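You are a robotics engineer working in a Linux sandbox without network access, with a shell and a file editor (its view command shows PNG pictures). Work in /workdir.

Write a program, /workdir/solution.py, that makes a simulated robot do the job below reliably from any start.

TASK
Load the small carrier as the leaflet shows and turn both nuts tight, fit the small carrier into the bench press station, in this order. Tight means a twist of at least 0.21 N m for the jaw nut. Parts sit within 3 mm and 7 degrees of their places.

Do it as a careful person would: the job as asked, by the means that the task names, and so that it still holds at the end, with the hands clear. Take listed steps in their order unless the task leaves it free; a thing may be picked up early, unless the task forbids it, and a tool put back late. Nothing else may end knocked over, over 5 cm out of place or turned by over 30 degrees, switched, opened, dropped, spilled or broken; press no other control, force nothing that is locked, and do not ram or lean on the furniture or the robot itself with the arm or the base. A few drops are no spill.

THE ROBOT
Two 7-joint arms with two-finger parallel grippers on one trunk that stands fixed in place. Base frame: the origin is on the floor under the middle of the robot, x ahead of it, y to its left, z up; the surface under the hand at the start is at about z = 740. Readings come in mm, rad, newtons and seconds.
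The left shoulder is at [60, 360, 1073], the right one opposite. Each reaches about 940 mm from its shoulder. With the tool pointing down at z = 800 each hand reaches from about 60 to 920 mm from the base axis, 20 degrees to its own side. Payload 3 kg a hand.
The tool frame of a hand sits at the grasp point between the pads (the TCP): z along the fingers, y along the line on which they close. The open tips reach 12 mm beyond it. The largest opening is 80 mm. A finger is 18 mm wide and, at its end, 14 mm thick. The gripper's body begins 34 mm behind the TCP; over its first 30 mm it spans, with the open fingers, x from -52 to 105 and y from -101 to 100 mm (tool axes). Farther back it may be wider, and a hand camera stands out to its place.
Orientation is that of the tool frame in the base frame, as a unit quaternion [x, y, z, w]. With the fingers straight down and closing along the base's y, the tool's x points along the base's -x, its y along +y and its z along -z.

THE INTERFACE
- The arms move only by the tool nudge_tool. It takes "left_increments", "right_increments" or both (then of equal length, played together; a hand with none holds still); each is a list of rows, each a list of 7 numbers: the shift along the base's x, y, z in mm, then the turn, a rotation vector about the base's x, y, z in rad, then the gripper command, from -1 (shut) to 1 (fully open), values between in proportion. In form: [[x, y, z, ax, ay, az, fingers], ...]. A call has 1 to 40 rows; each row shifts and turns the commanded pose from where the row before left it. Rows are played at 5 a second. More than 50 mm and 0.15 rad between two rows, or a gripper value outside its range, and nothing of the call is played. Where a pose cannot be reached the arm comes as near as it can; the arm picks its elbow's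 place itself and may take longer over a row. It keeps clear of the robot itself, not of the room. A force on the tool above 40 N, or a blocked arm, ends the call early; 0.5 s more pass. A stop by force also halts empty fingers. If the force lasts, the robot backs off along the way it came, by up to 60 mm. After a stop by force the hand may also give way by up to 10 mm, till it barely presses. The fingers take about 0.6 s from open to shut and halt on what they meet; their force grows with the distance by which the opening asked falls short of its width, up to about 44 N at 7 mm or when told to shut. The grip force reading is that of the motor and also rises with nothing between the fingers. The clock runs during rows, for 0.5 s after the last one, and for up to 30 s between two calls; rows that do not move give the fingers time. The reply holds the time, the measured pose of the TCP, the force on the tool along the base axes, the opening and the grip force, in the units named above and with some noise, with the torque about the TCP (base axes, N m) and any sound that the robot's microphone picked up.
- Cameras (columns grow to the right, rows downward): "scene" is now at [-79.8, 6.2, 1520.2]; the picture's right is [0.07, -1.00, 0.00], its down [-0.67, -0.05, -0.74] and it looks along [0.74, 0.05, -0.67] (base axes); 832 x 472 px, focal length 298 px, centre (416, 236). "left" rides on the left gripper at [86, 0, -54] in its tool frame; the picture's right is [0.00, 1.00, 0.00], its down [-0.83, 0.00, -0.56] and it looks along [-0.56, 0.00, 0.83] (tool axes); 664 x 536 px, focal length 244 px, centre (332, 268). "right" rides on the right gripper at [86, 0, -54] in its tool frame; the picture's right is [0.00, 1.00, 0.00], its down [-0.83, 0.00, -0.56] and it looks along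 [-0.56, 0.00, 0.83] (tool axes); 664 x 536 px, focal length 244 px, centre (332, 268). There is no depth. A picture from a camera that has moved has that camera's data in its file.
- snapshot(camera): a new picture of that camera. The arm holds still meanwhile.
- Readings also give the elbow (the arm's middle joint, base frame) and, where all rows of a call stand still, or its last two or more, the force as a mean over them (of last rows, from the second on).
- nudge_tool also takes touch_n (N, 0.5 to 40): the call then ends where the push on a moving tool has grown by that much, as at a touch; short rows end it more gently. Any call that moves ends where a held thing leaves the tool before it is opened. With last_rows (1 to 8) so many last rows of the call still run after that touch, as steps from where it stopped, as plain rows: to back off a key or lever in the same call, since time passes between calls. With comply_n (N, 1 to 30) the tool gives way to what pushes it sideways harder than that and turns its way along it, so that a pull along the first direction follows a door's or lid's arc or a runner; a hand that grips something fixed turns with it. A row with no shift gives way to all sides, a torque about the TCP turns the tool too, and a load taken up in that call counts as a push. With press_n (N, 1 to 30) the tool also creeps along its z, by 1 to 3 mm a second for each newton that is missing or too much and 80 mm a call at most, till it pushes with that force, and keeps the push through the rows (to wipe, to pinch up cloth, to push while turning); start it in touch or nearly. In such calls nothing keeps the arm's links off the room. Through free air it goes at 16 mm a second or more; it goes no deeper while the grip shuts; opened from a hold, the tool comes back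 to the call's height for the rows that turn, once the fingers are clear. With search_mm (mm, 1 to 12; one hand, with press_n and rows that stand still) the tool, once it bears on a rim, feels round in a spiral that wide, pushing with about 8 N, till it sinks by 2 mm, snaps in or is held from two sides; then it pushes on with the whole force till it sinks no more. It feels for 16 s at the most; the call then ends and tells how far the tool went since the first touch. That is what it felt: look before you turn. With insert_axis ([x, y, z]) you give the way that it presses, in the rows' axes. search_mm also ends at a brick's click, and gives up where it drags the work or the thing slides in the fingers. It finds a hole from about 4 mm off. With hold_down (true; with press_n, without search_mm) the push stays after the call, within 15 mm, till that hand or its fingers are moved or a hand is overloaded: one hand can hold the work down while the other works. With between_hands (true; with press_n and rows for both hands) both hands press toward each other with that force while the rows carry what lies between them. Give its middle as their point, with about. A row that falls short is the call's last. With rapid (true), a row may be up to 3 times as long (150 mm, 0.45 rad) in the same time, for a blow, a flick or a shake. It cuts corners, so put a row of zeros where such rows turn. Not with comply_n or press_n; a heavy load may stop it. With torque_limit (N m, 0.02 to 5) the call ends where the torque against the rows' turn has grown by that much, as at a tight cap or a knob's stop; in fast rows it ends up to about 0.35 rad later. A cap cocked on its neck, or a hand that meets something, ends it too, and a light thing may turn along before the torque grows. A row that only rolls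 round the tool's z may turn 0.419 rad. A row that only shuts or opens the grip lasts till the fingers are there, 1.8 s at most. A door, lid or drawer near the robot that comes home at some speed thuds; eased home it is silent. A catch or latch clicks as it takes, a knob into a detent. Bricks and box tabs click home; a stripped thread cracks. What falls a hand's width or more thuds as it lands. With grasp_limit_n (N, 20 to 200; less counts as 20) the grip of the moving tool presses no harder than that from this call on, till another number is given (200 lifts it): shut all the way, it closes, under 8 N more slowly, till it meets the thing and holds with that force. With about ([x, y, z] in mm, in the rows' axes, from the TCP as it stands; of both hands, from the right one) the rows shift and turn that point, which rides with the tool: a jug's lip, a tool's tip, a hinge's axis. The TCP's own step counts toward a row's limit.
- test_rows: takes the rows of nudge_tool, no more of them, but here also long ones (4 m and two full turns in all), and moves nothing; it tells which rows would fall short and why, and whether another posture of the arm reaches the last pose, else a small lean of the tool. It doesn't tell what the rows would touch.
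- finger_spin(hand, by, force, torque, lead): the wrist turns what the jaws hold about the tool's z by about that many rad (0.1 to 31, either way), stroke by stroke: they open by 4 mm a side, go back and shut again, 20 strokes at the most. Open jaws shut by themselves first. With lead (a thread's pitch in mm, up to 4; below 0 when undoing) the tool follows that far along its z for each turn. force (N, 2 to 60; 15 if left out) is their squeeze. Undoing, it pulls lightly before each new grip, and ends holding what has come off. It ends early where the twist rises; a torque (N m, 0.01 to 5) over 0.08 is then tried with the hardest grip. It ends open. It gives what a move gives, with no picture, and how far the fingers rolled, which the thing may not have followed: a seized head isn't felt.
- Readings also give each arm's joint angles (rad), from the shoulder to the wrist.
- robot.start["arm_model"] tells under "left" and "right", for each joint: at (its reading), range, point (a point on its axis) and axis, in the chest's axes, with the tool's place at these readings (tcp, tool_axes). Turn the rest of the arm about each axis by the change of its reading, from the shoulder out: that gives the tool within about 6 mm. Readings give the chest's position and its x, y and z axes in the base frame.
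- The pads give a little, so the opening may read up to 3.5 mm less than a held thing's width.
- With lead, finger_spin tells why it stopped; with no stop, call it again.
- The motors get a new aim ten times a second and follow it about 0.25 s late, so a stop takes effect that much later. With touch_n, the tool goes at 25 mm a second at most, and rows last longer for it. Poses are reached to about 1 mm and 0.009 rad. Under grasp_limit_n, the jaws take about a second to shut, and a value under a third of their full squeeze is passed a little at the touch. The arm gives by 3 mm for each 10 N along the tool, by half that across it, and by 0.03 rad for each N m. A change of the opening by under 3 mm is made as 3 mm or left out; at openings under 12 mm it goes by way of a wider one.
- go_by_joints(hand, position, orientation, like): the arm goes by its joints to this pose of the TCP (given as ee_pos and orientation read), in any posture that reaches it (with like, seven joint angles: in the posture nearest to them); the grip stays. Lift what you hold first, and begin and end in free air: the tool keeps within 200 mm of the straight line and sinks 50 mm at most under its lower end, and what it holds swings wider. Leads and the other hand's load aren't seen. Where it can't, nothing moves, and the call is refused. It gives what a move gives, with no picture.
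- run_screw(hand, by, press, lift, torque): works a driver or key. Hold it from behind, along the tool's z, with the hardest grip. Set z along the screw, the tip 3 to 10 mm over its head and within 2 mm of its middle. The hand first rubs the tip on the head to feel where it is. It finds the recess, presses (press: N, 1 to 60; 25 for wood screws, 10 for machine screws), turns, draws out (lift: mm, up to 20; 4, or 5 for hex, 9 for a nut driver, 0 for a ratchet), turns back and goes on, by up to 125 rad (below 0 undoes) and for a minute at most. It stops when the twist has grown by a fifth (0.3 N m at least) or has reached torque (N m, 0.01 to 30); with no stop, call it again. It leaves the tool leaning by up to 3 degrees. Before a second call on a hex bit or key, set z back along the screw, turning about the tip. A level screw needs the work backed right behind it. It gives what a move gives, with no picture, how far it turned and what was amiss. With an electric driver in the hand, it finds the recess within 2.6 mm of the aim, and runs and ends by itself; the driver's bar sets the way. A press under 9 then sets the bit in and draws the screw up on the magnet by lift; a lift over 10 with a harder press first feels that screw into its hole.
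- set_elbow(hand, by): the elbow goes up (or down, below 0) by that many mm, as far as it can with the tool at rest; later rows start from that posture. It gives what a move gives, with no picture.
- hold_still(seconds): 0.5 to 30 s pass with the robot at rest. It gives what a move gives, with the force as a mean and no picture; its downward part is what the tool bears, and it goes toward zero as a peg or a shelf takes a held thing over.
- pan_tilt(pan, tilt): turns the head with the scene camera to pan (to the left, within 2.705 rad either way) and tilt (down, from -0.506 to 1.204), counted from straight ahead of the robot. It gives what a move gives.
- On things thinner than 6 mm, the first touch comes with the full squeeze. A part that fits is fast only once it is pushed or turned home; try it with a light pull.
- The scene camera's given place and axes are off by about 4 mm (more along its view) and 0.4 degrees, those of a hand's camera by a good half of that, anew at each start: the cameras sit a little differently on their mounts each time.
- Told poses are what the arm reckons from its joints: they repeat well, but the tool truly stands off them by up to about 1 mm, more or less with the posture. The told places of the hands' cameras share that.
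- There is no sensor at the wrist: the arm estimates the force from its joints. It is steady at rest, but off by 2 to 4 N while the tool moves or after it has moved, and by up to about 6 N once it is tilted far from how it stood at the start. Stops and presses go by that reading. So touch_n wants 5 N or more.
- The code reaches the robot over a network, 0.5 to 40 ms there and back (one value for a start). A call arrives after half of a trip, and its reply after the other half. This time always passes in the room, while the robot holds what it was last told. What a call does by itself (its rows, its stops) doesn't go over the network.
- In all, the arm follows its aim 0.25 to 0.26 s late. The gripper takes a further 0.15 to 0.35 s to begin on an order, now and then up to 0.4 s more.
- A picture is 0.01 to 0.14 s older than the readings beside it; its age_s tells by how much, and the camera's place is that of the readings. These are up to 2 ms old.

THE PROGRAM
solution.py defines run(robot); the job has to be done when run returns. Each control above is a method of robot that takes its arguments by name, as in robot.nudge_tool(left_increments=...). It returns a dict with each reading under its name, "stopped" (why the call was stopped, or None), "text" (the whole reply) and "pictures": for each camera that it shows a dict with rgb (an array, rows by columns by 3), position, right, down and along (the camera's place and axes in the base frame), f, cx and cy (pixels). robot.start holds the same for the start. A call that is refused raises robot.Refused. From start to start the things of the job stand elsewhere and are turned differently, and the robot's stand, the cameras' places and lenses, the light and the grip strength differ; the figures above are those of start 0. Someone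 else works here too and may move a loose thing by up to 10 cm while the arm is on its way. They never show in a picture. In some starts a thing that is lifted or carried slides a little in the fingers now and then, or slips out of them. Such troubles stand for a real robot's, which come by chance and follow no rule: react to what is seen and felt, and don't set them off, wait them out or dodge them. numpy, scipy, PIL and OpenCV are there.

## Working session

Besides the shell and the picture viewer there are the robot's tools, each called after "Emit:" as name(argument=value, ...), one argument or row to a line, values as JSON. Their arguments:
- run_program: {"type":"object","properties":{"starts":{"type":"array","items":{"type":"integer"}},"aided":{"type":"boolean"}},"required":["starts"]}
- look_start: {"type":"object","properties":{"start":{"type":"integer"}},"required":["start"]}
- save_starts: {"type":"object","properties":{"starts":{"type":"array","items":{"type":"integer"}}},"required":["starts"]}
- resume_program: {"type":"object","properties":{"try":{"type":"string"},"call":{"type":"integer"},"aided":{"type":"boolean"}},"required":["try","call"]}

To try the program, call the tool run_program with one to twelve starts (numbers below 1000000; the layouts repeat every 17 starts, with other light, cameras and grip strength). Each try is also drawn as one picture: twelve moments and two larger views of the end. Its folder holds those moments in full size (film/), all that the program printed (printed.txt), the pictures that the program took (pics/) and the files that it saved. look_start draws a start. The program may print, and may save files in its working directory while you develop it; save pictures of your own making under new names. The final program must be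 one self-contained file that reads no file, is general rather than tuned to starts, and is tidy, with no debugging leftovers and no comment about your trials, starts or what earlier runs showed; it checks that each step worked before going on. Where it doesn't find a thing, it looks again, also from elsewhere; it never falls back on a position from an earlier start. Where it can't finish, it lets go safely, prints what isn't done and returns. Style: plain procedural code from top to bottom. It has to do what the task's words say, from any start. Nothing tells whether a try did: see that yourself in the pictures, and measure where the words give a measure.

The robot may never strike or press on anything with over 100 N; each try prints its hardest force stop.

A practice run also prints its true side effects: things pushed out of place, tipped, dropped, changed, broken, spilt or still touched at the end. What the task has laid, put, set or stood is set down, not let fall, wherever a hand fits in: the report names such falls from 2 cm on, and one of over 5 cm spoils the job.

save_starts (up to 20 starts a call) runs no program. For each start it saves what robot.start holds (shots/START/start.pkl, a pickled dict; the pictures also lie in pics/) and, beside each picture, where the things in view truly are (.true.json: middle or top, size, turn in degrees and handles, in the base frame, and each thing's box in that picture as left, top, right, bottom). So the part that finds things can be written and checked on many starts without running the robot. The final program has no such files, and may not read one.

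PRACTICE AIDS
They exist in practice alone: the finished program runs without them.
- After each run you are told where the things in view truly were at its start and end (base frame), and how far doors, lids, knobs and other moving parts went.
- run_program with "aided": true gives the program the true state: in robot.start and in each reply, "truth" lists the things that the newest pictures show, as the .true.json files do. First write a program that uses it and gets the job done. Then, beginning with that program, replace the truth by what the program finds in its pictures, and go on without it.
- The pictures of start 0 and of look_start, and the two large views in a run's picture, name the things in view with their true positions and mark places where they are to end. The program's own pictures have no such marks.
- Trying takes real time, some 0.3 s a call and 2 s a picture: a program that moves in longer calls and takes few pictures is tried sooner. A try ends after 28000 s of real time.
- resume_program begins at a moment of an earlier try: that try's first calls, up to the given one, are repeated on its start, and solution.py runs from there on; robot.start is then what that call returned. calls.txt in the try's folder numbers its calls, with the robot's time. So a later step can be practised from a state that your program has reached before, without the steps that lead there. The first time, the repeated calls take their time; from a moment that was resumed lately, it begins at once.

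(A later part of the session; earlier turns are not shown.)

```bash
cd /workdir && cat src/b_vision.py
```

```text
# ---------------------------------------------------------------- matching shapes to pictures
# A view has the picture, the camera's pose and lens, and the solids that may hide a thing.

HAND_ROW = 446
DIRECTIONS = 8


def pixels(view, points):
    """Where points given in the camera's axes lie in the picture."""
    return view["centre"] + view["f"] * points[..., :2] / np.maximum(points[..., 2:], 1.0)


def in_picture(view, spots):
    height, width = view["rgb"].shape[:2]
    return ((spots[..., 0] > 3) & (spots[..., 0] < width - 3)
            & (spots[..., 1] > 3) & (spots[..., 1] < min(HAND_ROW, height - 3)))


def unhidden(points, eye, solids):
    planes, firsts = np.vstack(solids), np.cumsum([0] + [len(solid) for solid in solids[:-1]])
    room = -0.35 - planes[:, 3] - points @ planes[:, :3].T
    rate = (eye - points) @ planes[:, :3].T
    rate[abs(rate) < 1e-9] = 1e-9
    enters = np.maximum.reduceat(np.where(rate < 0, room / rate, 0), firsts, axis=1)
    leaves = np.minimum.reduceat(np.where(rate > 0, room / rate, 1), firsts, axis=1)
    return (np.maximum(enters, 0) >= np.minimum(leaves, 1)).all(1)


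def seen_edges(view, shape, pose):
    """The edge points that nothing hides: in the shape's axes, in the camera's, and their normals in the picture."""
    eye = moved(inverse(pose), view["camera"][:3, 3])
    edges = [shape["edges"]]
    for x, y, radius, bottom, top in shape["rods"]:
        bearing = np.arctan2(eye[1] - y, eye[0] - x)
        graze = np.arccos(min(1.0, radius / max(np.hypot(eye[0] - x, eye[1] - y), 1e-6)))
        for angle in (bearing + graze, bearing - graze):
            at = (x + radius * np.cos(angle), y + radius * np.sin(angle))
            edges.append(line((*at, bottom), (*at, top), max(2.0, (top - bottom) / 12)))
    edges = np.vstack(edges)
    for solids in (shape["solids"], [planes @ pose for planes in view["solids"]]):
        if solids:
            edges = edges[unhidden(edges[:, :3], eye, solids)]
    relative = inverse(view["camera"]) @ pose
    points = moved(relative, edges[:, :3])
    along = pixels(view, points + 0.1 * edges[:, 3:] @ relative[:3, :3].T) - pixels(view, points)
    normals = np.stack([along[:, 1], -along[:, 0]], 1) / (np.linalg.norm(along, axis=1, keepdims=True) + 1e-12)
    ahead = points[:, 2] > 15
    return edges[ahead, :3], points[ahead], normals[ahead]


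def edge_offsets(view, spots, normals, reach):
    """For each spot: how far along its normal the likeliest edge lies, and how clear that edge is (0 to 1)."""
    steps = np.arange(-reach - 2, reach + 2.01, 0.5)
    across = np.stack([-normals[:, 1], normals[:, 0]], 1)
    strips = []
    for aside in (-1.2, 0, 1.2):
        grid = (spots[:, None] + steps[:, None] * normals[:, None] + aside * across[:, None] - 0.5).astype(np.float32)
        strips.append(cv2.remap(view["rgb"], grid[..., 0], grid[..., 1], cv2.INTER_CUBIC,
                                borderMode=cv2.BORDER_REPLICATE))
    profile = np.mean(strips, 0)
    slope = 2 * np.linalg.norm(gaussian_filter1d(profile, 1.0, axis=1, order=1), axis=2)
    askew = np.linalg.norm(strips[2] - strips[0], axis=2) / 2.4
    clear = np.clip((slope - askew) / (5 + 0.05 * profile.mean(2)) - 0.25, 0, 1)
    peak = (slope >= np.roll(slope, 1, 1)) & (slope > np.roll(slope, -1, 1)) & (abs(steps) <= reach)
    merit = peak * clear * slope ** 0.3 * np.exp(-(steps / reach) ** 2)
    rows, best = np.arange(len(spots)), np.clip(merit.argmax(1), 1, len(steps) - 2)
    before, top, after = slope[rows, best - 1], slope[rows, best], slope[rows, best + 1]
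    fine = np.clip(0.5 * (before - after) / np.minimum(before - 2 * top + after, -1e-6), -1, 1)
    return steps[best] + 0.5 * fine, clear[rows, best] * peak[rows, best]


def matches(view, shape, pose, reach):
    """A row for each visible edge point: how six small changes of the pose move it, its offset and its clearness."""
    local, points, normals = seen_edges(view, shape, pose)
    spots = pixels(view, points)
    keep = in_picture(view, spots)
    if keep.sum() < max(12, 0.25 * len(keep)):
        return np.zeros((0, 8))
    local, points, normals, spots = local[keep], points[keep], normals[keep], spots[keep]
    pull = np.hstack([normals, -(normals * points[:, :2]).sum(1, keepdims=True) / points[:, 2:]])
    pull = pull * view["f"] / points[:, 2:] @ (inverse(view["camera"]) @ pose)[:3, :3]
    return np.column_stack([pull, np.radians(np.cross(local, pull)), *edge_offsets(view, spots, normals, reach)])


def fit(views, shape, pose, spread, reaches=(4, 3, 2, 2, 2)):
    """Refines a pose that is known to within spread (three shifts and three turns in its own axes).

    Returns the pose and the share of the shape's visible edges that the pictures bear out.
    """
    start, change, share = pose, np.zeros(6), 0.0
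    stiffness = 1 / np.square(np.array(spread, float))
    for reach in reaches:
        rows = np.vstack([matches(view, shape, pose, reach) for view in views])
        if not len(rows):
            return start, 0.0
        slopes, offsets, clear = rows[:, :6], rows[:, 6], rows[:, 7]
        weights = 2 * clear / (1 + (offsets / (0.4 * reach)) ** 2) ** 2
        change += np.linalg.solve(slopes.T @ (slopes * weights[:, None]) + np.diag(stiffness),
                                  slopes.T @ (weights * offsets) - stiffness * change)
        pose = start @ shift(*change[:3]) @ turn(*change[3:])
        share = np.mean(np.minimum(2 * clear, 1) * np.clip(1.6 - abs(offsets), 0, 1))
    return pose, share


def edge_maps(view):
    """For each direction, a picture of how clear an edge of that direction is near each pixel."""
    if "maps" not in view:
        smooth = cv2.GaussianBlur(view["rgb"], (0, 0), 0.7)
        right, down = cv2.Sobel(smooth, -1, 1, 0) / 8, cv2.Sobel(smooth, -1, 0, 1) / 8
        slopes = [np.linalg.norm(right * np.cos(a) + down * np.sin(a), axis=2)
                  for a in np.linspace(0, np.pi, DIRECTIONS, endpoint=False)]
        maps = []
        for k, slope in enumerate(slopes):
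            clear = np.maximum(slope - 1.3 * slopes[k - DIRECTIONS // 2] - 1, 0)
            clear = (clear / (clear + 2 + 0.03 * smooth.mean(2))).astype(np.float32)
            maps.append(cv2.GaussianBlur(cv2.dilate(clear, np.ones((3, 3), np.uint8)), (0, 0), 1.0))
        view["maps"] = np.array(maps)
    return view["maps"]


def merits(view, shape, pose, shifts):
    """How well the shape matches the picture at each of the given shifts of a pose (base axes)."""
    _, points, normals = seen_edges(view, shape, pose)
    if len(points) < 12:
        return np.zeros(len(shifts))
    some = np.unique(np.linspace(0, len(points) - 1, 90).astype(int))
    ways = np.round(np.arctan2(normals[some, 1], normals[some, 0]) / np.pi * DIRECTIONS).astype(int) % DIRECTIONS
    spots = pixels(view, points[some] + (shifts @ view["camera"][:3, :3])[:, None])
    inside = in_picture(view, spots)
    spots = (spots * inside[..., None]).astype(int)
    return np.where(inside, edge_maps(view)[ways, spots[..., 1], spots[..., 0]], 0.1).sum(1) / (len(some) + 8)


def pixel_size(views, pose):
    return min(np.linalg.norm(pose[:3, 3] - view["camera"][:3, 3]) / view["f"] for view in views)


def grid_of(axes, half_widths, gap):
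    steps = [np.linspace(-half, half, 1 + 2 * int(half / gap + 0.9)) for half in half_widths]
    return np.stack(np.meshgrid(*steps), -1).reshape(-1, len(steps)) @ np.array(axes, float)


def likeliest(trials, count):
    """The poses of the best trials (merit, pose), no more than two of them at one place."""
    poses = []
    for _, pose in sorted(trials, key=lambda trial: -trial[0]):
        if len(poses) < count and sum(np.linalg.norm(pose[:3, 3] - other[:3, 3]) < 8 for other in poses) < 2:
            poses.append(pose)
    return poses


def search(views, shape, poses, axes, half_widths, spread):
    """Tries each pose, shifted along the axes, and refines the likeliest. Returns the best pose and its share."""
    trials = []
    for pose in poses:
        shifts = grid_of(axes, half_widths, 2.4 * pixel_size(views, pose))
        merit = sum(merits(view, shape, pose, shifts) for view in views)
        trials.append((merit.max(), shift(*shifts[merit.argmax()]) @ pose))
    best = max(likeliest(trials, 10), key=lambda start: fit(views, shape, start, spread)[1])
    nudges = [np.multiply(axis, by * pixel_size(views, best)) for axis in axes for by in (-5, -2.5, 2.5, 5)]
    return max((fit(views, shape, shift(*nudge) @ best, spread) for nudge in [np.zeros(3)] + nudges),
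               key=lambda found: found[1])


def tiles(radius):
    """The middles of tiles that cover a square, and half a tile's width."""
    count = int(np.ceil(radius / 25))
    middles = (2 * np.arange(count) + 1 - count) * radius / count
    return [shift(x, y) for x in middles for y in middles], radius / count


def search_level(view, shape, guess, radius, yaws):
    """Searches the level of guess, within radius of it and at the given turns from it."""
    middles, half = tiles(radius)
    poses = [middle @ guess @ turn(z=yaw) for middle in middles for yaw in yaws]
    height = 0.002 * np.linalg.norm(guess[:3, 3] - view["camera"][:3, 3])
    return search([view], shape, poses, np.eye(3)[:2], (half, half), (4, 4, height, 0.1, 0.1, 4))


def lens_pose(view, tool, opening):
    """Where a hand's camera truly sits on its tool, from how it sees the two pads."""
    pads = pad_edges(opening)
    view = dict(view, camera=tool @ LENS, solids=[])
    across, downward, along = view["camera"][:3, :3].T
    poses = [shift(*along * depth) @ tool for depth in range(-12, 13, 2)]
    pose, share = search([view], pads, poses, [across, downward], (8, 8), (2, 2, 2, 0.15, 0.15, 0.15))
    pose, share = fit([view], pads, pose, (2, 2, 2, 0.15, 0.15, 0.15))
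    return inverse(pose) @ view["camera"], share
```

```bash
cd /workdir && cat src/c_motion.py
```

```text
# ---------------------------------------------------------------- arms

rig = {"opening": {}, "lens": {}}
TRAVEL_HEIGHT = 900.0


def reading(hand, name):
    return rig["readings"][f"{hand}_{name}"]


def tool_pose(hand):
    pose = shift(*reading(hand, "ee_pos"))
    pose[:3, :3] = Rotation.from_quat(reading(hand, "orientation")).as_matrix()
    return pose


def bearing(hand, pose):
    x, y, _ = pose[:3, 3] - SHOULDER[hand]
    return np.degrees(np.arctan2(y, x))


def middle_yaw(hand, pose):
    """The tool's yaw at which the wrist is in the middle of its range."""
    return bearing(hand, pose) - 45 * SIDE[hand]


def coordinates(hand, pose):
    """A tool pose as place, lean and yaw, with the yaw counted within the wrist's range."""
    yaw, middle = yaw_of(pose @ DOWN), middle_yaw(hand, pose)
    lean = Rotation.from_matrix((pose @ DOWN @ turn(z=-yaw))[:3, :3]).as_rotvec(degrees=True)
    return np.array([*pose[:3, 3], *lean[:2], middle + wrapped(yaw - middle)])


def pose_from(x, y, z, lean_x, lean_y, yaw):
    return shift(x, y, z) @ turn(lean_x, lean_y) @ turn(z=yaw) @ DOWN


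def spare_reach(hand, pose):
    """How much farther the arm could stretch with the tool at this pose."""
    to_shoulder = SHOULDER[hand] - moved(pose, (0, 0, -207))
    along = to_shoulder @ pose[:3, 2]
    return 719 - np.hypot(np.linalg.norm(to_shoulder - along * pose[:3, 2]) - 88, along)


def within_reach(hand, pose):
    """The pose, leaned toward the shoulder as far as is needed and raised so that no finger dips."""
    outward = turn(z=bearing(hand, pose))
    for lean in np.arange(0, 30, 0.5):
        leaned = outward @ turn(y=-lean) @ outward.T @ pose
        leaned[:3, 3] = pose[:3, 3] + (0, 0, 0.7 * lean)
        if spare_reach(hand, leaned) > 3:
            return leaned
    raise RuntimeError(f"a place is out of the {hand} hand's reach")


def play(hand, steps, **options):
    """Plays rows of shifts and turns. Returns whether they ran to their end."""
    rows = [[*map(float, step), rig["opening"][hand] / 40 - 1] for step in steps]
    for first in range(0, len(rows), 40):
        rig["readings"] = rig["robot"].nudge_tool(**{f"{hand}_increments": rows[first:first + 40]}, **options)
        if rig["readings"]["stopped"]:
            return False
    return True


def move(hand, *poses, step=45.0, swing=8.0, **options):
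    """Takes the tool through poses, by at most step mm and swing degrees a row."""
    last, steps = tool_pose(hand), []
    for pose in poses:
        start = coordinates(hand, last)
        way = coordinates(hand, pose) - start
        count = int(max(np.linalg.norm(way[:3]) / step, np.linalg.norm(way[3:]) / swing)) + 1
        for k in range(1, count + 1):
            now = pose_from(*(start + way * k / count))
            steps.append([*(now - last)[:3, 3], *Rotation.from_matrix(now[:3, :3] @ last[:3, :3].T).as_rotvec()])
            last = now
    return play(hand, steps, **options)


def rise(hand, by, step=10.0):
    return move(hand, shift(z=by) @ tool_pose(hand), step=step)


def sink_to(hand, pose, heights=(5, 2.5, 0)):
    """Comes down to a pose in short stages, each of which makes up for what the one before it missed."""
    for height in heights:
        move(hand, shift(z=height) @ pose, step=5)


def travel(hand, pose, opening=None):
    """Goes to a pose by way of a height that clears everything on the bench."""
    if opening is not None:
        rig["opening"][hand] = opening
    here = tool_pose(hand)
    if apart(here, pose) < 15 and abs(wrapped(yaw_of(here @ DOWN) - yaw_of(pose @ DOWN))) < 15:
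        return move(hand, pose, step=20)
    over = [shift(z=TRAVEL_HEIGHT - end[2, 3]) @ end for end in (here, pose)]
    return move(hand, *[top for top, end in zip(over, (here, pose)) if end[2, 3] < TRAVEL_HEIGHT], pose, step=35)


def park(hand):
    travel(hand, pose_from(480, 360 * SIDE[hand], 1000, 0, 0, 0), 80)


def grip(hand, opening, **options):
    rig["opening"][hand] = opening
    play(hand, np.zeros((2, 6)), **options)


def holding(hand, width):
    return rig["opening"][hand] == 0 and abs(reading(hand, "grip_width") - width) < 3


def pause(seconds=0.5):
    rig["readings"] = rig["robot"].hold_still(seconds=seconds)


def look(hand):
    """A view from a hand's camera. The first one with open fingers also calibrates it."""
    pause()
    picture = rig["robot"].snapshot(camera=hand)["pictures"][hand]
    opening = reading(hand, "grip_width")
    told = Rotation.from_matrix(np.stack([picture[axis] for axis in ("right", "down", "along")], 1))
    tool = shift(*reading(hand, "ee_pos"))
    tool[:3, :3] = told.as_matrix() @ LENS[:3, :3].T
    view = {"rgb": np.asarray(picture["rgb"], np.float32), "f": picture["f"], "tool": tool,
            "centre": np.array([picture["cx"], picture["cy"]]),
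            "solids": placed(finger_solids(opening), tool)["solids"]}
    if hand not in rig["lens"] and opening > 75:
        lens, share = lens_pose(view, tool, opening)
        if share > 0.8:
            rig["lens"][hand] = lens
    view["camera"] = tool @ rig["lens"].get(hand, LENS)
    return view


def behind(view, *things):
    """The view, with things (shape, pose) added to what may hide something."""
    return dict(view, solids=view["solids"] + [solid for thing in things for solid in placed(*thing)["solids"]])


# ---------------------------------------------------------------- keeping clear
# A relief is a map of the heights of what stands on the bench, one cell for each square mm.

RELIEF_CORNER, RELIEF_SIZE = np.array([300, -600]), (900, 1600)
HEADROOM = 12.0


def relief_of(things):
    relief = np.full(RELIEF_SIZE, TABLE, np.float32)
    solids = [corners for thing in things for corners in placed(*thing)["corners"]]
    for corners in sorted(solids, key=lambda corners: corners[:, 2].max()):
        cells = np.round(corners[:, :2] - RELIEF_CORNER).astype(np.int32)
        cv2.fillConvexPoly(relief, cv2.convexHull(cells[:, ::-1].copy()), corners[:, 2].max())
    return relief


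def ground(relief, points):
    cells = np.clip(points[..., :2] - RELIEF_CORNER + 0.5, 0, np.subtract(RELIEF_SIZE, 1)).astype(int)
    return relief[cells[..., 0], cells[..., 1]]


def overlap(relief, pose, points):
    """How far points that ride on a pose must rise to be clear of the relief."""
    points = moved(pose, points)
    return (ground(relief, points) - points[:, 2]).max()


def comfortable(hand, pose, slack=0.0):
    """Whether the arm reaches a pose with its wrist neither at the end of its turn nor stretched straight."""
    wound = abs(coordinates(hand, pose)[5] - middle_yaw(hand, pose))
    outward = pose[:3, 2] @ turn(z=bearing(hand, pose))[:3, 0]
    return (spare_reach(hand, pose) > 3 + slack and wound + tilt_of(pose @ DOWN) / 2 < 162 - slack
            and -0.4 + slack / 150 < outward < 0.64 - slack / 150)


def usable(hand, pose, opening, relief, slack=0.0):
    return comfortable(hand, pose, slack) and overlap(relief, pose, hand_points(opening)) < 0.5


def low_route(hand, stops, points, relief):
    """Coordinates of waypoints along the stops, each as low as keeps the points clear."""
    places = [coordinates(hand, stop) for stop in stops]
    route = [places[0]]
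    for start, end in zip(places, places[1:]):
        count = int(max(np.linalg.norm((end - start)[:2]) / 22, np.linalg.norm((end - start)[3:]) / 8)) + 1
        route += list(np.linspace(start, end, 5 * count + 1)[1:])
    clear = [place[2] + overlap(relief, pose_from(*place), points) + HEADROOM for place in route]
    route, clear = np.array(route[::5]), maximum_filter1d(clear, 17, mode="nearest")[::5]
    clear[[0, -1]] = np.maximum(clear, route[:, 2])[[0, -1]]
    route[:, 2] = np.minimum(np.maximum.accumulate(clear), np.maximum.accumulate(clear[::-1])[::-1])
    return route
```

```bash
cd /workdir && cat src/d_task.py; echo -------; cat src/z_debug.py; echo ------; cat res.py; cat pl.sh
```

```text
# ---------------------------------------------------------------- the job's things
# A part is gripped across its own x, with the camera on the side of its y.
# grip: the TCP over the part's bottom; width and opening: the fingers on it and clear of it;
# entry: how far over its seat it first meets the stack; rest: how far over it the hand lets go.

PARTS = {
    "dowel": dict(grip=(0, 0, 24), width=11, opening=30, entry=9, rest=0, round=True),
    "pad": dict(grip=(0, 5, 13.5), width=51, opening=70, entry=17, rest=5.5, round=False),
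    "side plate": dict(grip=(0, 0, 43), width=4.6, opening=22, entry=16, rest=0, round=False),
    "head": dict(grip=(0, 0, 50), width=45.5, opening=66, entry=29, rest=0, round=False),
    "jaw": dict(grip=(0, 0, 13), width=35.5, opening=54, entry=24, rest=0, round=False),
    "nut": dict(grip=(0, 0, 15), width=29, opening=48, entry=7, rest=0, round=True),
    "guide": dict(grip=(0, 0, 43), width=11, opening=28, entry=24, rest=0, round=True),
    "drift": dict(grip=(0, 0, 31), width=15, opening=32, entry=13, rest=0, round=True),
}
BOARDS = {"left": "head board", "right": "jaw board"}

# The leaflet's order: name, kind, hand, place on that hand's board, seat in the carrier (x, y, z, yaw).
STACK = [
    ("left dowel", "dowel", "left", (-105, 30, 4), (0, 32, 3, 20)),
    ("right dowel", "dowel", "left", (-105, 75, 4), (0, -32, 3, 160)),
    ("nylon pad", "pad", "left", (60, -62, 14), (0, 0, 12, 0)),
    ("far side plate", "side plate", "left", (-45, -50, 4), (43.5, 0, 3, 0)),
    ("near side plate", "side plate", "left", (-45, 50, 4), (-43.5, 0, 3, 0)),
    ("finned head", "head", "left", (60, 62, 14), (0, 0, 20, 0)),
    ("clamp jaw", "jaw", "right", (62, 0, 18), (0, 0, 74, 180)),
    ("left nut", "nut", "right", (-5.5, -40, 18), (0, 66, 91, 180)),
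    ("right nut", "nut", "right", (-5.5, 40, 18), (0, -66, 91, 180)),
]
TOOLS = [
    ("left guide", "guide", "right", (-65, 66, 4), (0, 18, 60, 180)),
    ("right guide", "guide", "right", (-65, 22, 4), (0, -18, 60, 180)),
    ("left drift", "drift", "right", (-65, -22, 5), (0, 18, 87, 180)),
    ("right drift", "drift", "right", (-65, -66, 5), (0, -18, 87, 180)),
]
NUTS = ["left nut", "right nut"]
JAW_AT_NUTS = 31.0
JAW_TOP = 84.0
PITCH = 1.25
TWIST = 0.28
BED = 30.0

ACROSS = turn(z=-90) @ DOWN
BY_BLOCK = shift(-66, 0, 25) @ DOWN
BY_BAR = shift(-107, 0, 24.5) @ turn(y=-20) @ DOWN
BY_CAP = shift(-151, 0, 28) @ turn(y=-30) @ DOWN
BY_JAW = shift(0, 0, 87.5) @ ACROSS
ON_BED_EDGE = shift(-73.5, 0, BED) @ turn(y=-10.2) @ shift(-30.5, 0, 0)

bench = {}
loaded = {}


def stack(without=None):
    """The shape of the carrier with what has been loaded."""
    return joined(SHAPES["carrier"],
                  *[placed(SHAPES[kind], seat) for name, (kind, seat) in loaded.items() if name != without])


# ---------------------------------------------------------------- finding things

def overviews(hand, guess):
    """Views from above of the surroundings of a pose, each from another place."""
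    for aside_x, aside_y in ((0, 0), (-70, 80), (-70, -80), (-130, 0)):
        x, y = min(guess[0, 3] - 30, 690) + aside_x, guess[1, 3] + aside_y
        travel(hand, within_reach(hand, pose_from(x, y, 975, 0, 14, 0)), 80 if rig["opening"][hand] else None)
        yield look(hand)


def find(hand, name, shape, guess, radius, least):
    """Finds something large that stands level within radius of guess."""
    for view in overviews(hand, guess):
        pose, share = search_level(view, shape, guess, radius, range(-44, 45, 4))
        if share > least:
            pose[2, 3] = guess[2, 3]
            return pose
    raise RuntimeError(f"the {name} was not found")


def find_carrier(hand):
    bench["carrier"] = find(hand, "carrier", stack(), bench["carrier"], 150, 0.55)


def follow_carrier(view, without=None):
    """Brings the carrier's pose up to date from a close view. Returns whether it was seen."""
    pose, share = search_level(view, stack(without), bench["carrier"], 6, (-2, 0, 2))
    if share > 0.5:
        bench["carrier"] = upright(*pose[:2, 3], TABLE, yaw_of(pose))
    return share > 0.5


def over_carrier(hand, place, opening):
    """Takes the open hand to a place given in the carrier's axes, and makes sure that the carrier is there."""
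    for _ in range(5):
        before = bench["carrier"]
        travel(hand, within_reach(hand, before @ place), opening)
        view = look(hand)
        if not follow_carrier(view):
            find_carrier(hand)
        elif apart(before @ place, bench["carrier"] @ place) < 4:
            move(hand, within_reach(hand, shift(z=-4) @ bench["carrier"] @ place), step=5)
            return
    raise RuntimeError("the carrier can't be seen clearly")


def survey():
    for hand, name, x, y, least in (("right", "jaw board", 720, -180, 0.85), ("left", "head board", 720, 360, 0.75),
                                    ("left", "press", 940, 90, 0.75), ("left", "carrier", 720, 90, 0.6)):
        bench[name] = find(hand, name, SHAPES[name], upright(x, y, TABLE), 150, least)
        if hand == "right":
            park(hand)


def find_part(hand, name, kind, guess):
    """Finds a part that is not where it was expected."""
    board = (SHAPES[BOARDS[hand]], bench[BOARDS[hand]])
    yaws = [0] if PARTS[kind]["round"] else range(-88, 89, 8)
    for view in overviews(hand, guess):
        pose, share = search_level(behind(view, board), SHAPES[kind], guess, 120, yaws)
        if share > 0.62:
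            return upright(*pose[:2, 3], guess[2, 3], yaw_of(pose))
    raise RuntimeError(f"the {name} was not found")


def over_part(hand, name, kind, pose):
    """Takes the open hand over a part and returns the part's pose as seen from there."""
    part = PARTS[kind]
    for _ in range(6):
        travel(hand, within_reach(hand, shift(z=32) @ pose @ shift(*part["grip"]) @ ACROSS), part["opening"])
        view = behind(look(hand), (SHAPES[BOARDS[hand]], bench[BOARDS[hand]]))
        seen, share = search_level(view, SHAPES[kind], pose, 14, [0] if part["round"] else range(-9, 10, 3))
        seen = upright(*seen[:2, 3], pose[2, 3], yaw_of(pose if part["round"] else seen))
        if share < 0.55:
            pose = find_part(hand, name, kind, pose)
        elif apart(seen, pose) > 5:
            pose = seen
        else:
            return seen
    raise RuntimeError(f"the {name} can't be seen clearly")


# ---------------------------------------------------------------- loading

def draw_closer(hand, jaw, by):
    """Hooks both fingers behind a jaw that lies too far off to be gripped, and draws it closer."""
    outward = jaw if abs(wrapped(yaw_of(jaw) - bearing(hand, jaw))) < 90 else jaw @ turn(z=180)
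    hook = outward @ shift(31, 0, 17.5) @ turn(y=-35) @ turn(z=180) @ DOWN
    travel(hand, shift(z=30) @ hook, 44)
    if not move(hand, hook, step=6, touch_n=10):
        rise(hand, 1.5)
    move(hand, shift(*-(by + 6) * outward[:3, 0]) @ tool_pose(hand), step=4, touch_n=30)
    move(hand, shift(*5 * outward[:3, 0]) @ tool_pose(hand), shift(z=40) @ hook, step=12)
    return shift(*-by * outward[:3, 0]) @ jaw


def as_held(tool, pose):
    """A part's pose in the tool frame once the fingers have centred and squared it."""
    seen = inverse(tool) @ pose
    pitch = np.degrees(np.arctan2(-seen[0, 2], -seen[2, 2]))
    return shift(seen[0, 3], 0, seen[2, 3]) @ turn(y=pitch) @ inverse(ACROSS)


def pick(hand, name, kind, pose):
    """Takes up a part. Returns where it stood and its pose in the tool frame."""
    part = PARTS[kind]
    for _ in range(5):
        pose = over_part(hand, name, kind, pose)
        grasp = within_reach(hand, pose @ shift(*part["grip"]) @ ACROSS)
        room = (inverse(bench[BOARDS[hand]]) @ pose)[0, 3] - JAW_AT_NUTS
        if kind == "jaw" and tilt_of(grasp @ DOWN) > 1 and room > 5:
            pose = draw_closer(hand, pose, room)
            continue
        move(hand, shift(z=26) @ grasp, step=6)
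        move(hand, grasp, step=10, touch_n=8)
        if tool_pose(hand)[2, 3] < grasp[2, 3] + 3:
            grip(hand, 0)
            if holding(hand, part["width"]):
                held = as_held(tool_pose(hand), pose)
                rise(hand, 25)
                return pose, held
            grip(hand, part["opening"])
        rise(hand, 35)
    raise RuntimeError(f"the {name} could not be gripped")


def seen_in_hand(view, kind, held):
    """A held part's pose in the tool frame: as it was gripped, unless the picture shows that it has slid."""
    tool = view["tool"]
    pose, share = fit(view, SHAPES[kind], tool @ held, (0.2, 0.5, 0.3, 0.5, 0.7, 0.2))
    poses = [tool @ turn(y=pitch) @ held for pitch in range(-15, 16, 3)]
    slid, slid_share = search(view, SHAPES[kind], poses, (tool[:3, 2], tool[:3, 0]), (10, 2), (0.3, 1.5, 2, 3, 1.5, 0.5))
    if slid_share > max(share + 0.12, 0.55):
        return inverse(tool) @ slid
    return inverse(tool) @ pose if share > 0.5 else held


def line_up(hand, kind, seat, held):
    """Holds a part just over its seat, true to it by sight. Returns its pose in the tool frame, or None if lost."""
    part = PARTS[kind]
    entrance = shift(z=part["entry"]) @ seat
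    for _ in range(5):
        before = shift(z=11) @ bench["carrier"] @ entrance @ inverse(held)
        travel(hand, before)
        if not holding(hand, part["width"]):
            return None
        view = look(hand)
        held = seen_in_hand(behind(view, (stack(), bench["carrier"])), kind, held)
        if not follow_carrier(behind(view, (SHAPES[kind], view["tool"] @ held))):
            find_carrier(hand)
            continue
        hover = bench["carrier"] @ entrance @ inverse(held)
        if apart(hover, before) < 4 and abs(tilt_of(hover @ DOWN) - tilt_of(before @ DOWN)) < 2:
            sink_to(hand, shift(z=2) @ hover)
            return held
    raise RuntimeError("the carrier can't be seen clearly")


def insert(hand, kind, seat, held, circling):
    """Lowers a lined-up part onto its seat, circling by that many mm as it enters. Returns whether it got there."""
    def height():
        return (tool_pose(hand) @ held)[2, 3] - TABLE - seat[2, 3] - PARTS[kind]["rest"]

    if circling:
        turns = np.arange(25) * np.pi / 3.5
        radii = circling * np.minimum(1, np.minimum(turns, turns[::-1]) / 2)
        path_down = np.stack([radii * np.cos(turns), radii * np.sin(turns), np.linspace(0, -5, 25)], 1)
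        play(hand, np.hstack([np.diff(path_down, axis=0), np.zeros((24, 3))]), touch_n=14)
    move(hand, shift(z=-height() - 2) @ tool_pose(hand), step=3, touch_n=7)
    if height() > 2:
        play(hand, np.zeros((12, 6)), press_n=9)
    return height() < 2.5


def seated(hand, kind, seat):
    """Whether the picture shows a part on its seat."""
    view = look(hand)
    follow_carrier(behind(view, (SHAPES[kind], bench["carrier"] @ seat)))
    view, place = behind(view, (stack(), bench["carrier"])), bench["carrier"] @ seat
    pose, share = search(view, SHAPES[kind], [place], (place[:3, 2], place[:3, 0]), (3, 1), (0.5, 0.4, 3, 1, 1, 1))
    return share > 0.55 and abs(pose[2, 3] - place[2, 3]) < 2.5


def load(name, kind, hand, place, seat):
    part, seat = PARTS[kind], upright(*seat)
    pose = bench[BOARDS[hand]] @ upright(*place, yaw_of(seat))
    pose, held = pick(hand, name, kind, pose)
    for circling in (0, 1.3, 2, 2.8):
        held = line_up(hand, kind, seat, held)
        if held is None:
            raise RuntimeError(f"the {name} slipped out of the fingers")
        if insert(hand, kind, seat, held, circling):
            break
    else:
        raise RuntimeError(f"the {name} would not go into its seat")
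    if part["rest"]:
        rise(hand, 1.5)
    grip(hand, part["width"] + 11)
    rise(hand, 30)
    if not seated(hand, kind, seat):
        raise RuntimeError(f"the {name} does not sit on its seat")
    loaded[name] = (kind, seat)


# ---------------------------------------------------------------- the carrier on the bench

def take_hold(grasp, width, opening, above=40):
    """Grips the carrier with the left hand."""
    for _ in range(3):
        over_carrier("left", shift(z=above) @ grasp, opening)
        target = within_reach("left", bench["carrier"] @ grasp)
        move("left", target, step=10, touch_n=8)
        if tool_pose("left")[2, 3] < target[2, 3] + 3:
            grip("left", 0)
            if holding("left", width):
                return
            grip("left", opening)
        rise("left", above)
    raise RuntimeError("the carrier could not be gripped")


def bring_to_work_place():
    """Sets the carrier square before the press, where both hands can work on it."""
    place = bench["press"] @ shift(-320)
    for _ in range(4):
        if apart(bench["carrier"], place) < 15 and abs(wrapped(yaw_of(bench["carrier"]) - yaw_of(place))) < 6:
            return
        grasp, width = (BY_BAR, 27.5) if "finned head" in loaded else (BY_BLOCK, 31.5)
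        take_hold(grasp, width, 56)
        goal = place @ inverse(bench["carrier"]) @ tool_pose("left")
        rise("left", 6, step=3)
        move("left", shift(z=6) @ goal, step=12, swing=3)
        move("left", goal, step=3, touch_n=12)
        grip("left", 56)
        bench["carrier"] = place
        over_carrier("left", shift(z=60) @ grasp, 56)
    raise RuntimeError("the carrier could not be brought before the press")


# ---------------------------------------------------------------- nuts

def roll(angle, swing, lead=0.0, **options):
    """Turns the right tool about the vertical, following a thread of that lead."""
    count = int(abs(angle) / swing) + 1
    return play("right", [[0, 0, lead * angle / 360 / count, 0, 0, np.radians(angle / count)]] * count, **options)


def around_nut(name):
    """Puts the open fingers round a nut, with the wrist wound back. Returns the nut's gap to the jaw."""
    def grasp():
        centre = bench["carrier"] @ loaded[name][1] @ shift(*PARTS["nut"]["grip"])
        return pose_from(*centre[:3, 3], 0, 0, middle_yaw("right", centre) + 150)

    if apart(tool_pose("right"), grasp()) > 5:
        over_carrier("right", inverse(bench["carrier"]) @ shift(z=30) @ grasp(), PARTS["nut"]["opening"])
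        move("right", grasp(), step=10, touch_n=8)
    else:
        roll((coordinates("right", grasp()) - coordinates("right", tool_pose("right")))[5], 23)
    view = look("right")
    if not follow_carrier(view, without=name):
        raise RuntimeError("the carrier can't be seen clearly")
    seat = loaded[name][1]
    pose, share = search(behind(view, (stack(without=name), bench["carrier"])), SHAPES["nut"], [bench["carrier"] @ seat],
                         [(0, 0, 1), (0, 0, 0)], (4, 0), (0.4, 0.4, 3, 0.1, 0.1, 0.1))
    if share < 0.5:
        raise RuntimeError(f"the {name} is not on its stud")
    loaded[name] = ("nut", upright(*seat[:2, 3], max(pose[2, 3] - TABLE, JAW_TOP)))
    if np.linalg.norm((grasp() - tool_pose("right"))[:3, 3]) > 0.9:
        move("right", grasp())
    return pose[2, 3] - TABLE - JAW_TOP


def run_down(name):
    """Runs a nut down to just over the jaw; any farther, and one nut alone would tip the jaw."""
    for _ in range(12):
        gap = around_nut(name)
        if gap < 1.3:
            return
        angle = min(300, (gap - 0.8) / PITCH * 360)
        grip("right", 0)
        roll(-angle, 23, PITCH)
        grip("right", PARTS["nut"]["opening"])
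        loaded[name] = ("nut", shift(z=-angle / 360 * PITCH) @ loaded[name][1])
    raise RuntimeError(f"the {name} does not run down")


def tighten(name):
    """Turns a nut till it resists, and on till the fingers slip. Returns whether it was tight from the start."""
    around_nut(name)
    grip("right", 0)
    start, idle, twists = tool_pose("right"), reading("right", "ft_torque")[2], [0.0]
    resists = not roll(-280, 8, PITCH, torque_limit=TWIST)
    turned = coordinates("right", start)[5] - coordinates("right", tool_pose("right"))[5]
    for _ in range(6 if resists and turned < 270 else 0):
        roll(-4, 5)
        twists.append(reading("right", "ft_torque")[2])
    grip("right", PARTS["nut"]["opening"])
    idle = (idle + reading("right", "ft_torque")[2]) / 2
    return resists and turned < 30 and max(twists) - idle > TWIST


def tighten_nuts():
    park("right")
    bring_to_work_place()
    take_hold(BY_CAP, 39.5, 60)
    for name in NUTS:
        run_down(name)
    tight = 0
    for name in NUTS[::-1] * 7:
        tight = tight + 1 if tighten(name) else 0
        if tight == 2:
            break
    else:
        raise RuntimeError("the nuts do not get tight")
    rise("right", 60, step=20)
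    grip("left", 60)
    rise("left", 50)
    park("left")


# ---------------------------------------------------------------- the press

def carry_to_press():
    """Lifts the carrier by its jaw and sets its nose on the edge of the press's bed."""
    over_carrier("left", shift(z=25) @ BY_JAW, 52)
    if not move("left", shift(z=-3) @ bench["carrier"] @ BY_JAW, step=4, touch_n=6):
        rise("left", 1.5)
    grip("left", 0)
    if not holding("left", PARTS["jaw"]["width"]):
        raise RuntimeError("the carrier could not be gripped")
    grasp = inverse(bench["carrier"]) @ tool_pose("left")
    rest = bench["press"] @ ON_BED_EDGE
    rise("left", 15, step=3)
    move("left", bench["press"] @ shift(-240, 0, 15) @ grasp, shift(-60, 0, 7) @ rest @ grasp, shift(z=7) @ rest @ grasp,
         step=8, swing=1.5)
    move("left", shift(z=-3) @ rest @ grasp, step=2, touch_n=12)
    grip("left", 52)
    move("left", tool_pose("left") @ shift(z=-55), step=12)
    bench["carrier"] = rest


def seen_at_press():
    """Looks at the carrier and the press together, and returns the carrier's pose in the press's axes."""
    travel("left", bench["press"] @ shift(-235, 0, 190) @ turn(y=-5) @ DOWN, 80)
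    view = look("left")
    poses = [bench["carrier"] @ turn(z=yaw) for yaw in (-4, -2, 0, 2, 4)]
    pose, share = search(view, stack(), poses, bench["press"][:3, :2].T, (12, 12), (4, 4, 0.7, 0.2, 0.5, 3))
    if share < 0.5:
        raise RuntimeError("the carrier can't be seen clearly")
    press, share = fit(behind(view, (stack(), pose)), SHAPES["press"], bench["press"], (2, 2, 0.7, 0.1, 0.1, 0.3))
    bench["carrier"] = pose
    if share > 0.6:
        bench["press"] = upright(*press[:2, 3], TABLE, yaw_of(press))
    return inverse(bench["press"]) @ pose


def push_home():
    """Takes the carrier by its handle, levels it and slides it to the stop."""
    target = bench["carrier"] @ BY_BAR
    travel("left", shift(-15, 0, 45) @ target, 52)
    move("left", shift(-10, 0, 30) @ target, step=10)
    move("left", target, step=8, touch_n=8)
    grip("left", 0)
    if not holding("left", 27.5):
        raise RuntimeError("the carrier's handle could not be gripped")
    start = (inverse(bench["press"]) @ bench["carrier"])[0, 3]
    move("left", bench["press"] @ shift(start, 0, BED + 1.5) @ BY_BAR, step=3, swing=1)
    move("left", bench["press"] @ shift(7, 0, BED + 1) @ BY_BAR, step=5, touch_n=15)
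    stop = (inverse(bench["press"]) @ tool_pose("left") @ inverse(BY_BAR))[0, 3]
    for back in (1, 2):
        move("left", bench["press"] @ shift(stop - back, 0, BED) @ BY_BAR)
    grip("left", 52)
    move("left", shift(-25, 0, 60) @ tool_pose("left"), step=12)
    bench["carrier"] = bench["press"] @ shift(z=BED)


def fit_into_press():
    park("right")
    carry_to_press()
    seen_at_press()
    push_home()
    seen_at_press()


# ---------------------------------------------------------------- the job

def run(robot):
    rig.update(robot=robot, readings=robot.start, opening={"left": 80, "right": 80})
    survey()
    bring_to_work_place()
    for step in STACK:
        if step[0] == "clamp jaw":
            park("left")
        load(*step)
    tighten_nuts()
    for step in TOOLS:
        load(*step)
    fit_into_press()
    park("left")
-------


# ---- development hooks
import pickle as _pk, traceback as _tb, sys as _sys
np.set_printoptions(precision=1, suppress=True, linewidth=200)
_D = {"log": [], "truth": [], "depth": 0, "n": 0, "calls": 0}
_TN = {"dowel": "carrier dowel", "side plate": "side plate", "pad": "nylon pad", "head": "finned head", "jaw": "clamp jaw",
       "guide": "short guide", "drift": "guide drift", "nut": "jaw nut"}


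def _p(pose):
    return "(%.1f %.1f %.1f y%.1f t%.1f)" % (*pose[:3, 3], yaw_of(pose), tilt_of(pose))


def _say(*a):
    print("%6.1f c%d" % (rig["readings"]["t"], _D["calls"]), *a)


def _true(kind, pose):
    name = _TN.get(kind, "small carrier")
    L = [t for t in _D["truth"] if t["name"] == name]
    if not L:
        return ""
    at = moved(pose, (-49.5, 0, 49)) if name == "small carrier" else pose[:3, 3]
    t = min(L, key=lambda t: np.linalg.norm(t["centre"][:2] - at[:2]))
    return "| true-est %s z %s yaw %s tilt %s" % (t["centre"][:2] - at[:2], t["foot_top_z"], t["yaw"] + 90, t["tilt"])


def _kind(shape):
    return next((k for k, s in SHAPES.items() if s is shape), "stack")


class _Robot:
    def __init__(s, r):
        s.r, s.start, s.Refused = r, r.start, r.Refused

    def __getattr__(s, name):
        def call(**k):
            out = getattr(s.r, name)(**k)
            _D["calls"] += 1
            if name == "snapshot":
                _D["truth"] = out.get("truth", [])
            elif name == "nudge_tool":
                h = "left" if "left_increments" in k else "right"
                opts = {a: b for a, b in k.items() if "incre" not in a}
                extra = [l for l in out["text"].split("\n") if l and not l.startswith(("left_", "right_", "t:", "chest", "head pan", "truth", "stopped", "left joints", "right joints"))]
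                if out["stopped"] or opts or extra or (len(k[h + "_increments"]) == 2 and not np.any(np.array(k[h + "_increments"])[:, :6])) or _sys._getframe(2).f_code.co_name == "roll":
                    print("%6.1f c%d" % (out["t"], _D["calls"]), "  ", h[0], _sys._getframe(3).f_code.co_name, opts, np.array(out[h + "_ee_pos"]), "F", out[h + "_ft_force"], "Tz", out[h + "_ft_torque"][2],
                          "w", out[h + "_grip_width"], out[h + "_gripper_force"], "STOP " + out["stopped"].split(":")[-1][:45] if out["stopped"] else "", [e[:110] for e in extra] or "")
            return out
        return call


def _wrap(name):
    inner = globals()[name]

    def outer(view, shape, *a, **k):
        _D["depth"] += 1
        try:
            out = inner(view, shape, *a, **k)
        finally:
            _D["depth"] -= 1
        if _D["depth"] == 0 and _sys._getframe(1).f_code.co_name != "lens_pose":
            pose, share = out
            kind = _kind(shape)
            _say("  #%d" % _D["calls"], _sys._getframe(1).f_code.co_name, kind, _p(pose), "share %.2f" % share,
                 _true(kind, pose) if kind in _TN or kind in ("stack", "carrier") else "")
            _D["log"].append(dict(call=_D["calls"], by=_sys._getframe(1).f_code.co_name, kind=kind, pose=pose, share=share, args=a, loaded=dict(loaded), bench=dict(bench),
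                                  view={k: v for k, v in view.items() if k not in ("rgb", "maps", "solids")}, truth=_D["truth"], r={k: v for k, v in rig["readings"].items() if k not in ("pictures", "text", "truth")}))
        return out
    globals()[name] = outer


for _n in ("fit", "search", "search_level"):
    _wrap(_n)


def _announce(name):
    inner = globals()[name]

    def outer(*a, **k):
        _say("==", name, *[x for x in a[:2] if isinstance(x, str)])
        _D.setdefault("states", {})[_D["calls"]] = (name, a, dict(bench), dict(loaded), dict(rig["lens"]), dict(rig["opening"]))
        return inner(*a, **k)
    globals()[name] = outer


for _n in ("load", "bring_to_work_place", "tighten_nuts", "run_down", "tighten", "carry_to_press", "push_home", "draw_closer", "find_part", "find_carrier", "fit_into_press"):
    _announce(_n)
_sink = sink_to


def sink_to(hand, pose):
    _sink(hand, pose)
    _say("   sunk err", coordinates(hand, tool_pose(hand)) - coordinates(hand, pose))


_run = run


def run(robot):
    try:
        _run(_Robot(robot))
        _say("RETURNED")
    except Exception:
        _tb.print_exc(limit=-3, file=_sys.stdout)
        for c in ("left", "right", "scene"):
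            robot.snapshot(camera=c)
    finally:
        _pk.dump((_D["log"], _D.get("states")), open("log.pkl", "wb"))
------
#!/usr/bin/env python3
"""res.py RUN CALL codefile : build a dev solution that resumes with the state stored at or before CALL"""
import sys, pickle, base64, subprocess
run, call, code = sys.argv[1], int(sys.argv[2]), open(sys.argv[3]).read()
log, states = pickle.load(open(f"/workdir/runs/{run}/log.pkl", "rb"))
k = max(c for c in states if c <= call)
name, a, bench, loaded, lens, opening = states[k][:6]
print("state at", k, name, [x for x in a if isinstance(x, str)], "loaded", list(loaded), opening)
blob = base64.b64encode(pickle.dumps((bench, loaded, lens, opening))).decode()
body = "\n".join("    " + l for l in code.split("\n"))
open("/workdir/src/_res.py", "w").write(f'''

def _run(robot):
    import base64
    b, l, lens, opening = _pk.loads(base64.b64decode("{blob}"))
    bench.update(b); loaded.update(l); rig["lens"].update(lens)
    rig.update(robot=robot, readings=robot.start, opening=opening)
    _D["calls"] = {call}
{body}
''')
subprocess.run(["./mk.sh", "src/_res.py"], cwd="/workdir")
#!/bin/sh
# pl.sh run from to
sed -E 's/ +\["(left|right) joints allow[^]]*\]"\]//; s/STOP stopped in row ([0-9]+) \([a-z ]*\): (.{0,40}).*/STOP\1 \2/' /workdir/runs/$1/printed.txt | grep -Ev '^ *[0-9.]+ c[0-9]+ +[lr] (settle|travel|rise|find|over_part|overviews|over_carrier|line_up|park|around_nut) \{\} .* [0-9.]+ *$' | awk -v a=${2:-0} -v b=${3:-99999} '{c=substr($2,2)+0; if ($2 !~ /^c[0-9]/ || (c>=a && c<=b)) print}' | cut -c1-175
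```

View /workdir/start0/pics/000_scene.png

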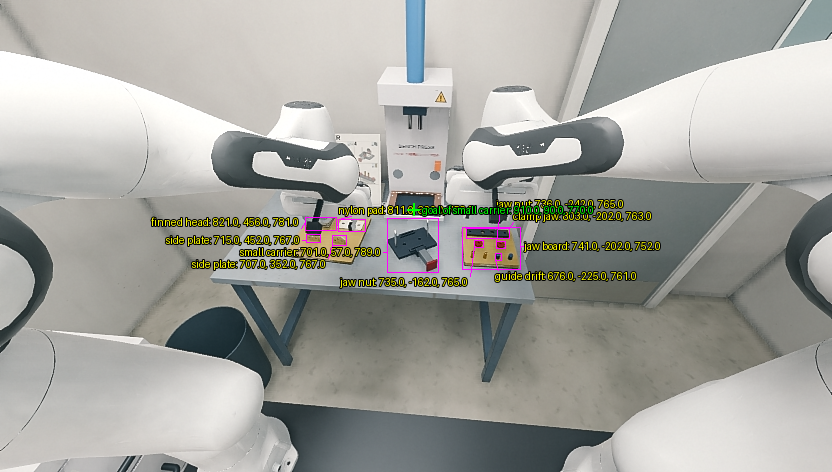

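```bash
cd /workdir && ls runs | tr '\n' ' '; echo; cat off.py off2.py; ls runs/$(ls runs | tail -1) | head -20; cat src/_x5.py; cat src/_x4.py
```

```text
002_start6 003_start2 004_start2 005_start2 006_start0 006_start1 006_start10 006_start11 006_start12 006_start3 006_start4 006_start5 006_start6 006_start7 006_start8 006_start9 007_start1 007_start12 007_start13 007_start14 007_start3 007_start4 008_start1 009_start1 010_start1 011_start1 012_start1 013_start1 014_start1 015_start1 016_start1 017_start1 017_start2 017_start8 018_start18 018_start20 018_start25 018_start32 019_start20 020_start25 021_start32 022_start1 022_start18 022_start20 022_start21 022_start25 022_start32 023_start1 
import glob,json,pickle,time
from PIL import Image
exec(open('src/a_shapes.py').read()+open('src/b_vision.py').read())
np.set_printoptions(precision=2,suppress=True,linewidth=170)
def loadview(f,lens=None,opening=80,solids=()):
    c=json.load(open(f.replace('.png','.json')));T=np.eye(4)
    T[:3,:3]=Rotation.from_matrix(np.stack([c['right'],c['down'],c['along']],1)).as_matrix();T[:3,3]=c['position']
    tool=T@inverse(LENS)
    return dict(rgb=np.array(Image.open(f).convert('RGB')).astype(np.float32),f=c['f'],centre=np.array([c['cx'],c['cy']]),tool=tool,camera=tool@(LENS if lens is None else lens),solids=placed(finger_solids(opening),tool)['solids']+list(solids))
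def overlay(view,shape,pose,size=330,g=0.7):
    l,p,n=seen_edges(view,shape,pose);uv=pixels(view,p);k=in_picture(view,uv);uv=uv[k];n=n[k]
    if len(uv)==0: return np.zeros((size,size,3),np.uint8)
    off,cl=edge_offsets(view,uv,n,2)
    c=(uv.min(0)+uv.max(0))/2;half=(uv.max(0)-uv.min(0)).max()/2*1.08+8;s=size/2/half
    M=np.array([[-s,0,size/2-0.5+s*(c[0]-0.5)],[0,-s,size/2-0.5+s*(c[1]-0.5)]])
    im=cv2.warpAffine((255*(view['rgb']/255)**g).astype(np.uint8),M,(size,size),flags=cv2.INTER_CUBIC)
    for a,o,q in zip(uv,off,cl):
        x=M@[a[0]-.5,a[1]-.5,1];cv2.circle(im,(int(round(x[0])),int(round(x[1]))),1,(0,255,0) if abs(o)<1 and q>.25 else (255,0,0),-1)
    return im
def tile(ims,cols,out='pics/a.png'):
    h=max(i.shape[0] for i in ims);w=max(i.shape[1] for i in ims)
    W=np.zeros((h*((len(ims)+cols-1)//cols),w*cols,3),np.uint8)
    for k,i in enumerate(ims):W[k//cols*h:k//cols*h+i.shape[0],k%cols*w:k%cols*w+i.shape[1]]=i
    Image.fromarray(W).save(out)
def truths(st):
    out=[]
    for f in glob.glob(f'shots/{st%17}/pics/*.true.json'):
        for t in json.load(open(f))['things']:
            if not any(o['name']==t['name'] and o.get('centre')==t.get('centre') for o in out): out.append(t)
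    return out
from off import *
exec(open('src/c_motion.py').read()+open('src/d_task.py').read())
TN = {"dowel": "carrier dowel", "side plate": "side plate", "pad": "nylon pad", "head": "finned head", "jaw": "clamp jaw","guide": "short guide", "drift": "guide drift", "nut": "jaw nut","stack":"small carrier"}
def entries(run):
    L=pickle.load(open(f'runs/{run}/log.pkl','rb'))[0]
    F=sorted(glob.glob(f'runs/{run}/pics/*.png'),key=lambda f:int(f.split('/')[-1].split('_')[0]));C=[int(l.split()[0]) for l in open(f'runs/{run}/calls.txt') if 'snapshot' in l];F=[f for f in F if '/000_' not in f];N=dict(zip(C[::-1],F[::-1]))
    for e in L: e['file']=N.get(e['call']);e['run']=run
    return L
def viewof(e):
    h='left' if 'left' in e['file'] else 'right';e['hand']=h
    v=dict(e['view'],rgb=np.array(Image.open(e['file']).convert('RGB')).astype(np.float32))
    v['solids']=placed(finger_solids(e['r'][h+'_grip_width']),v['tool'])['solids']
    loaded.clear();loaded.update(e['loaded']);bench.clear();bench.update(e['bench'])
    if e['by'] in('over_part','find_part'): v=behind(v,(SHAPES[BOARDS[h]],bench[BOARDS[h]]))
    elif e['kind'] in PARTS and e['by']!='around_nut': v=behind(v,(stack(),bench['carrier']))
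    return v
def trueof(e):
    L=[t for t in e['truth'] if t['name']==TN[e['kind']]]
    return min(L,key=lambda t:np.linalg.norm(t['centre'][:2]-e['pose'][:2,3]))
calls.txt
film
film.png
log.pkl
pics
printed.txt
solution.py


def _run(robot):
    robot = robot.r
    rig.update(robot=robot, readings=robot.start, opening={"left": 80, "right": 80})
    hand = "left"
    park("right")
    def truth(name, near=(0, 0, 0), snap=True):
        o = robot.snapshot(camera=hand) if snap else rig["readings"]
        L = [t for t in o["truth"] if t["name"] == name]
        return min(L, key=lambda t: np.linalg.norm(np.array(t["centre"]) - near)) if L else None
    travel(hand, pose_from(690, 380, 975, 0, 14, 0))
    t = truth("head board"); print(t)
    board = upright(*t["centre"][:2], TABLE, t["yaw"] + 90)
    # push the board's near edge
    p = board @ shift(-150, -40, 16) @ turn(z=90) @ DOWN
    travel(hand, shift(z=40) @ p, 0)
    move(hand, p, step=10, touch_n=8)
    for n in (5, 12, 25):
        move(hand, board @ shift(-130, -40, 16) @ turn(z=90) @ DOWN, step=2, touch_n=n)
        print("pushed", n, reading(hand, "ee_pos"), reading(hand, "ft_force"), rig["readings"]["stopped"], truth("head board", snap=False))
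        move(hand, p)
    # support function, leaning along y
    for lean in (0, 20, 30, 35, 40, 45, -30, -45, -50, -55, -60, -65):
        yaw = -90 if lean >= 0 else 90
        p = pose_from(700, 575, 800, -abs(lean), 0, yaw)
        if lean in (0, -30):
            travel(hand, pose_from(700, 575, 900, 0, 0, yaw), 30)
        move(hand, p, step=20)
        err = coordinates(hand, tool_pose(hand)) - coordinates(hand, p)
        move(hand, shift(z=-58) @ p, step=3, touch_n=6)
        print("lean", lean, "tool x", tool_pose(hand)[:3, 0], "err", err, "z", reading(hand, "ee_pos"), reading(hand, "ft_torque"), bool(rig["readings"]["stopped"]), np.degrees(reading(hand, "joint angles")))
        if lean in (45, -60):
            robot.pan_tilt(pan=0.55, tilt=0.7); robot.snapshot(camera="scene"); robot.snapshot(camera="left")
        move(hand, p, step=20)


def _run(robot):
    robot = robot.r
    rig.update(robot=robot, readings=robot.start, opening={"left": 80, "right": 80})
    hand = "left"
    park("right")
    travel(hand, pose_from(690, 380, 975, 0, 14, 0))
    def truth(name, near, snap=True):
        o = robot.snapshot(camera=hand) if snap else rig["readings"]
        L = [t for t in o["truth"] if t["name"] == name]
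        return min(L, key=lambda t: np.linalg.norm(np.array(t["centre"]) - near)) if L else None
    t = truth("side plate", np.array([700, 300, 760]))
    home = upright(*t["centre"][:2], t["foot_top_z"][0], t["yaw"] + 90)
    grasp = home @ shift(0, 0, 25) @ ACROSS
    travel(hand, shift(z=40) @ grasp, 22)
    line = []
    for n in range(14):
        move(hand, grasp, step=10)
        grip(hand, 0)
        t = truth("side plate", grasp[:3, 3])
        last = tool_pose(hand)[2, 3] - t["centre"][2]
        way = [shift(z=z) @ grasp for z in (10, 25, 50, 90, 130)] + [shift(-20 * k, -60 * k, 130) @ grasp for k in (1, 2, 3, 4)] + [shift(-80, -240, 100) @ grasp, shift(z=130) @ grasp, shift(z=20) @ grasp]
        for k, p in enumerate(way):
            ok = move(hand, p, step=10 if k < 2 else 35)
            t = truth("side plate", tool_pose(hand)[:3, 3] - (0, 0, last), snap=False)
            now = tool_pose(hand)[2, 3] - t["centre"][2] if t else -99
            if abs(now - last) > 1.4 or not ok:
                print("lift", n, "leg", k, "t %.0f" % rig["readings"]["t"], "slid %.1f" % (now - last), "tilt", t and t["tilt"], "w", reading(hand, "grip_width"), reading(hand, "gripper_force"), "" if ok else "STOP")
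                last = now
            if reading(hand, "grip_width") < 2:
                pause(1)
                print("lost", truth("side plate", tool_pose(hand)[:3, 3]))
                break
        if reading(hand, "grip_width") < 2:
            t = truth("side plate", home[:3, 3])
            if np.linalg.norm(np.array(t["centre"]) - moved(home, (0, 0, 23))) > 3:
                return
            travel(hand, shift(z=40) @ grasp, 22)
            continue
        move(hand, shift(z=-1) @ grasp, step=4, touch_n=7)
        grip(hand, 22)
        rise(hand, 30)
    print("done", n)
```

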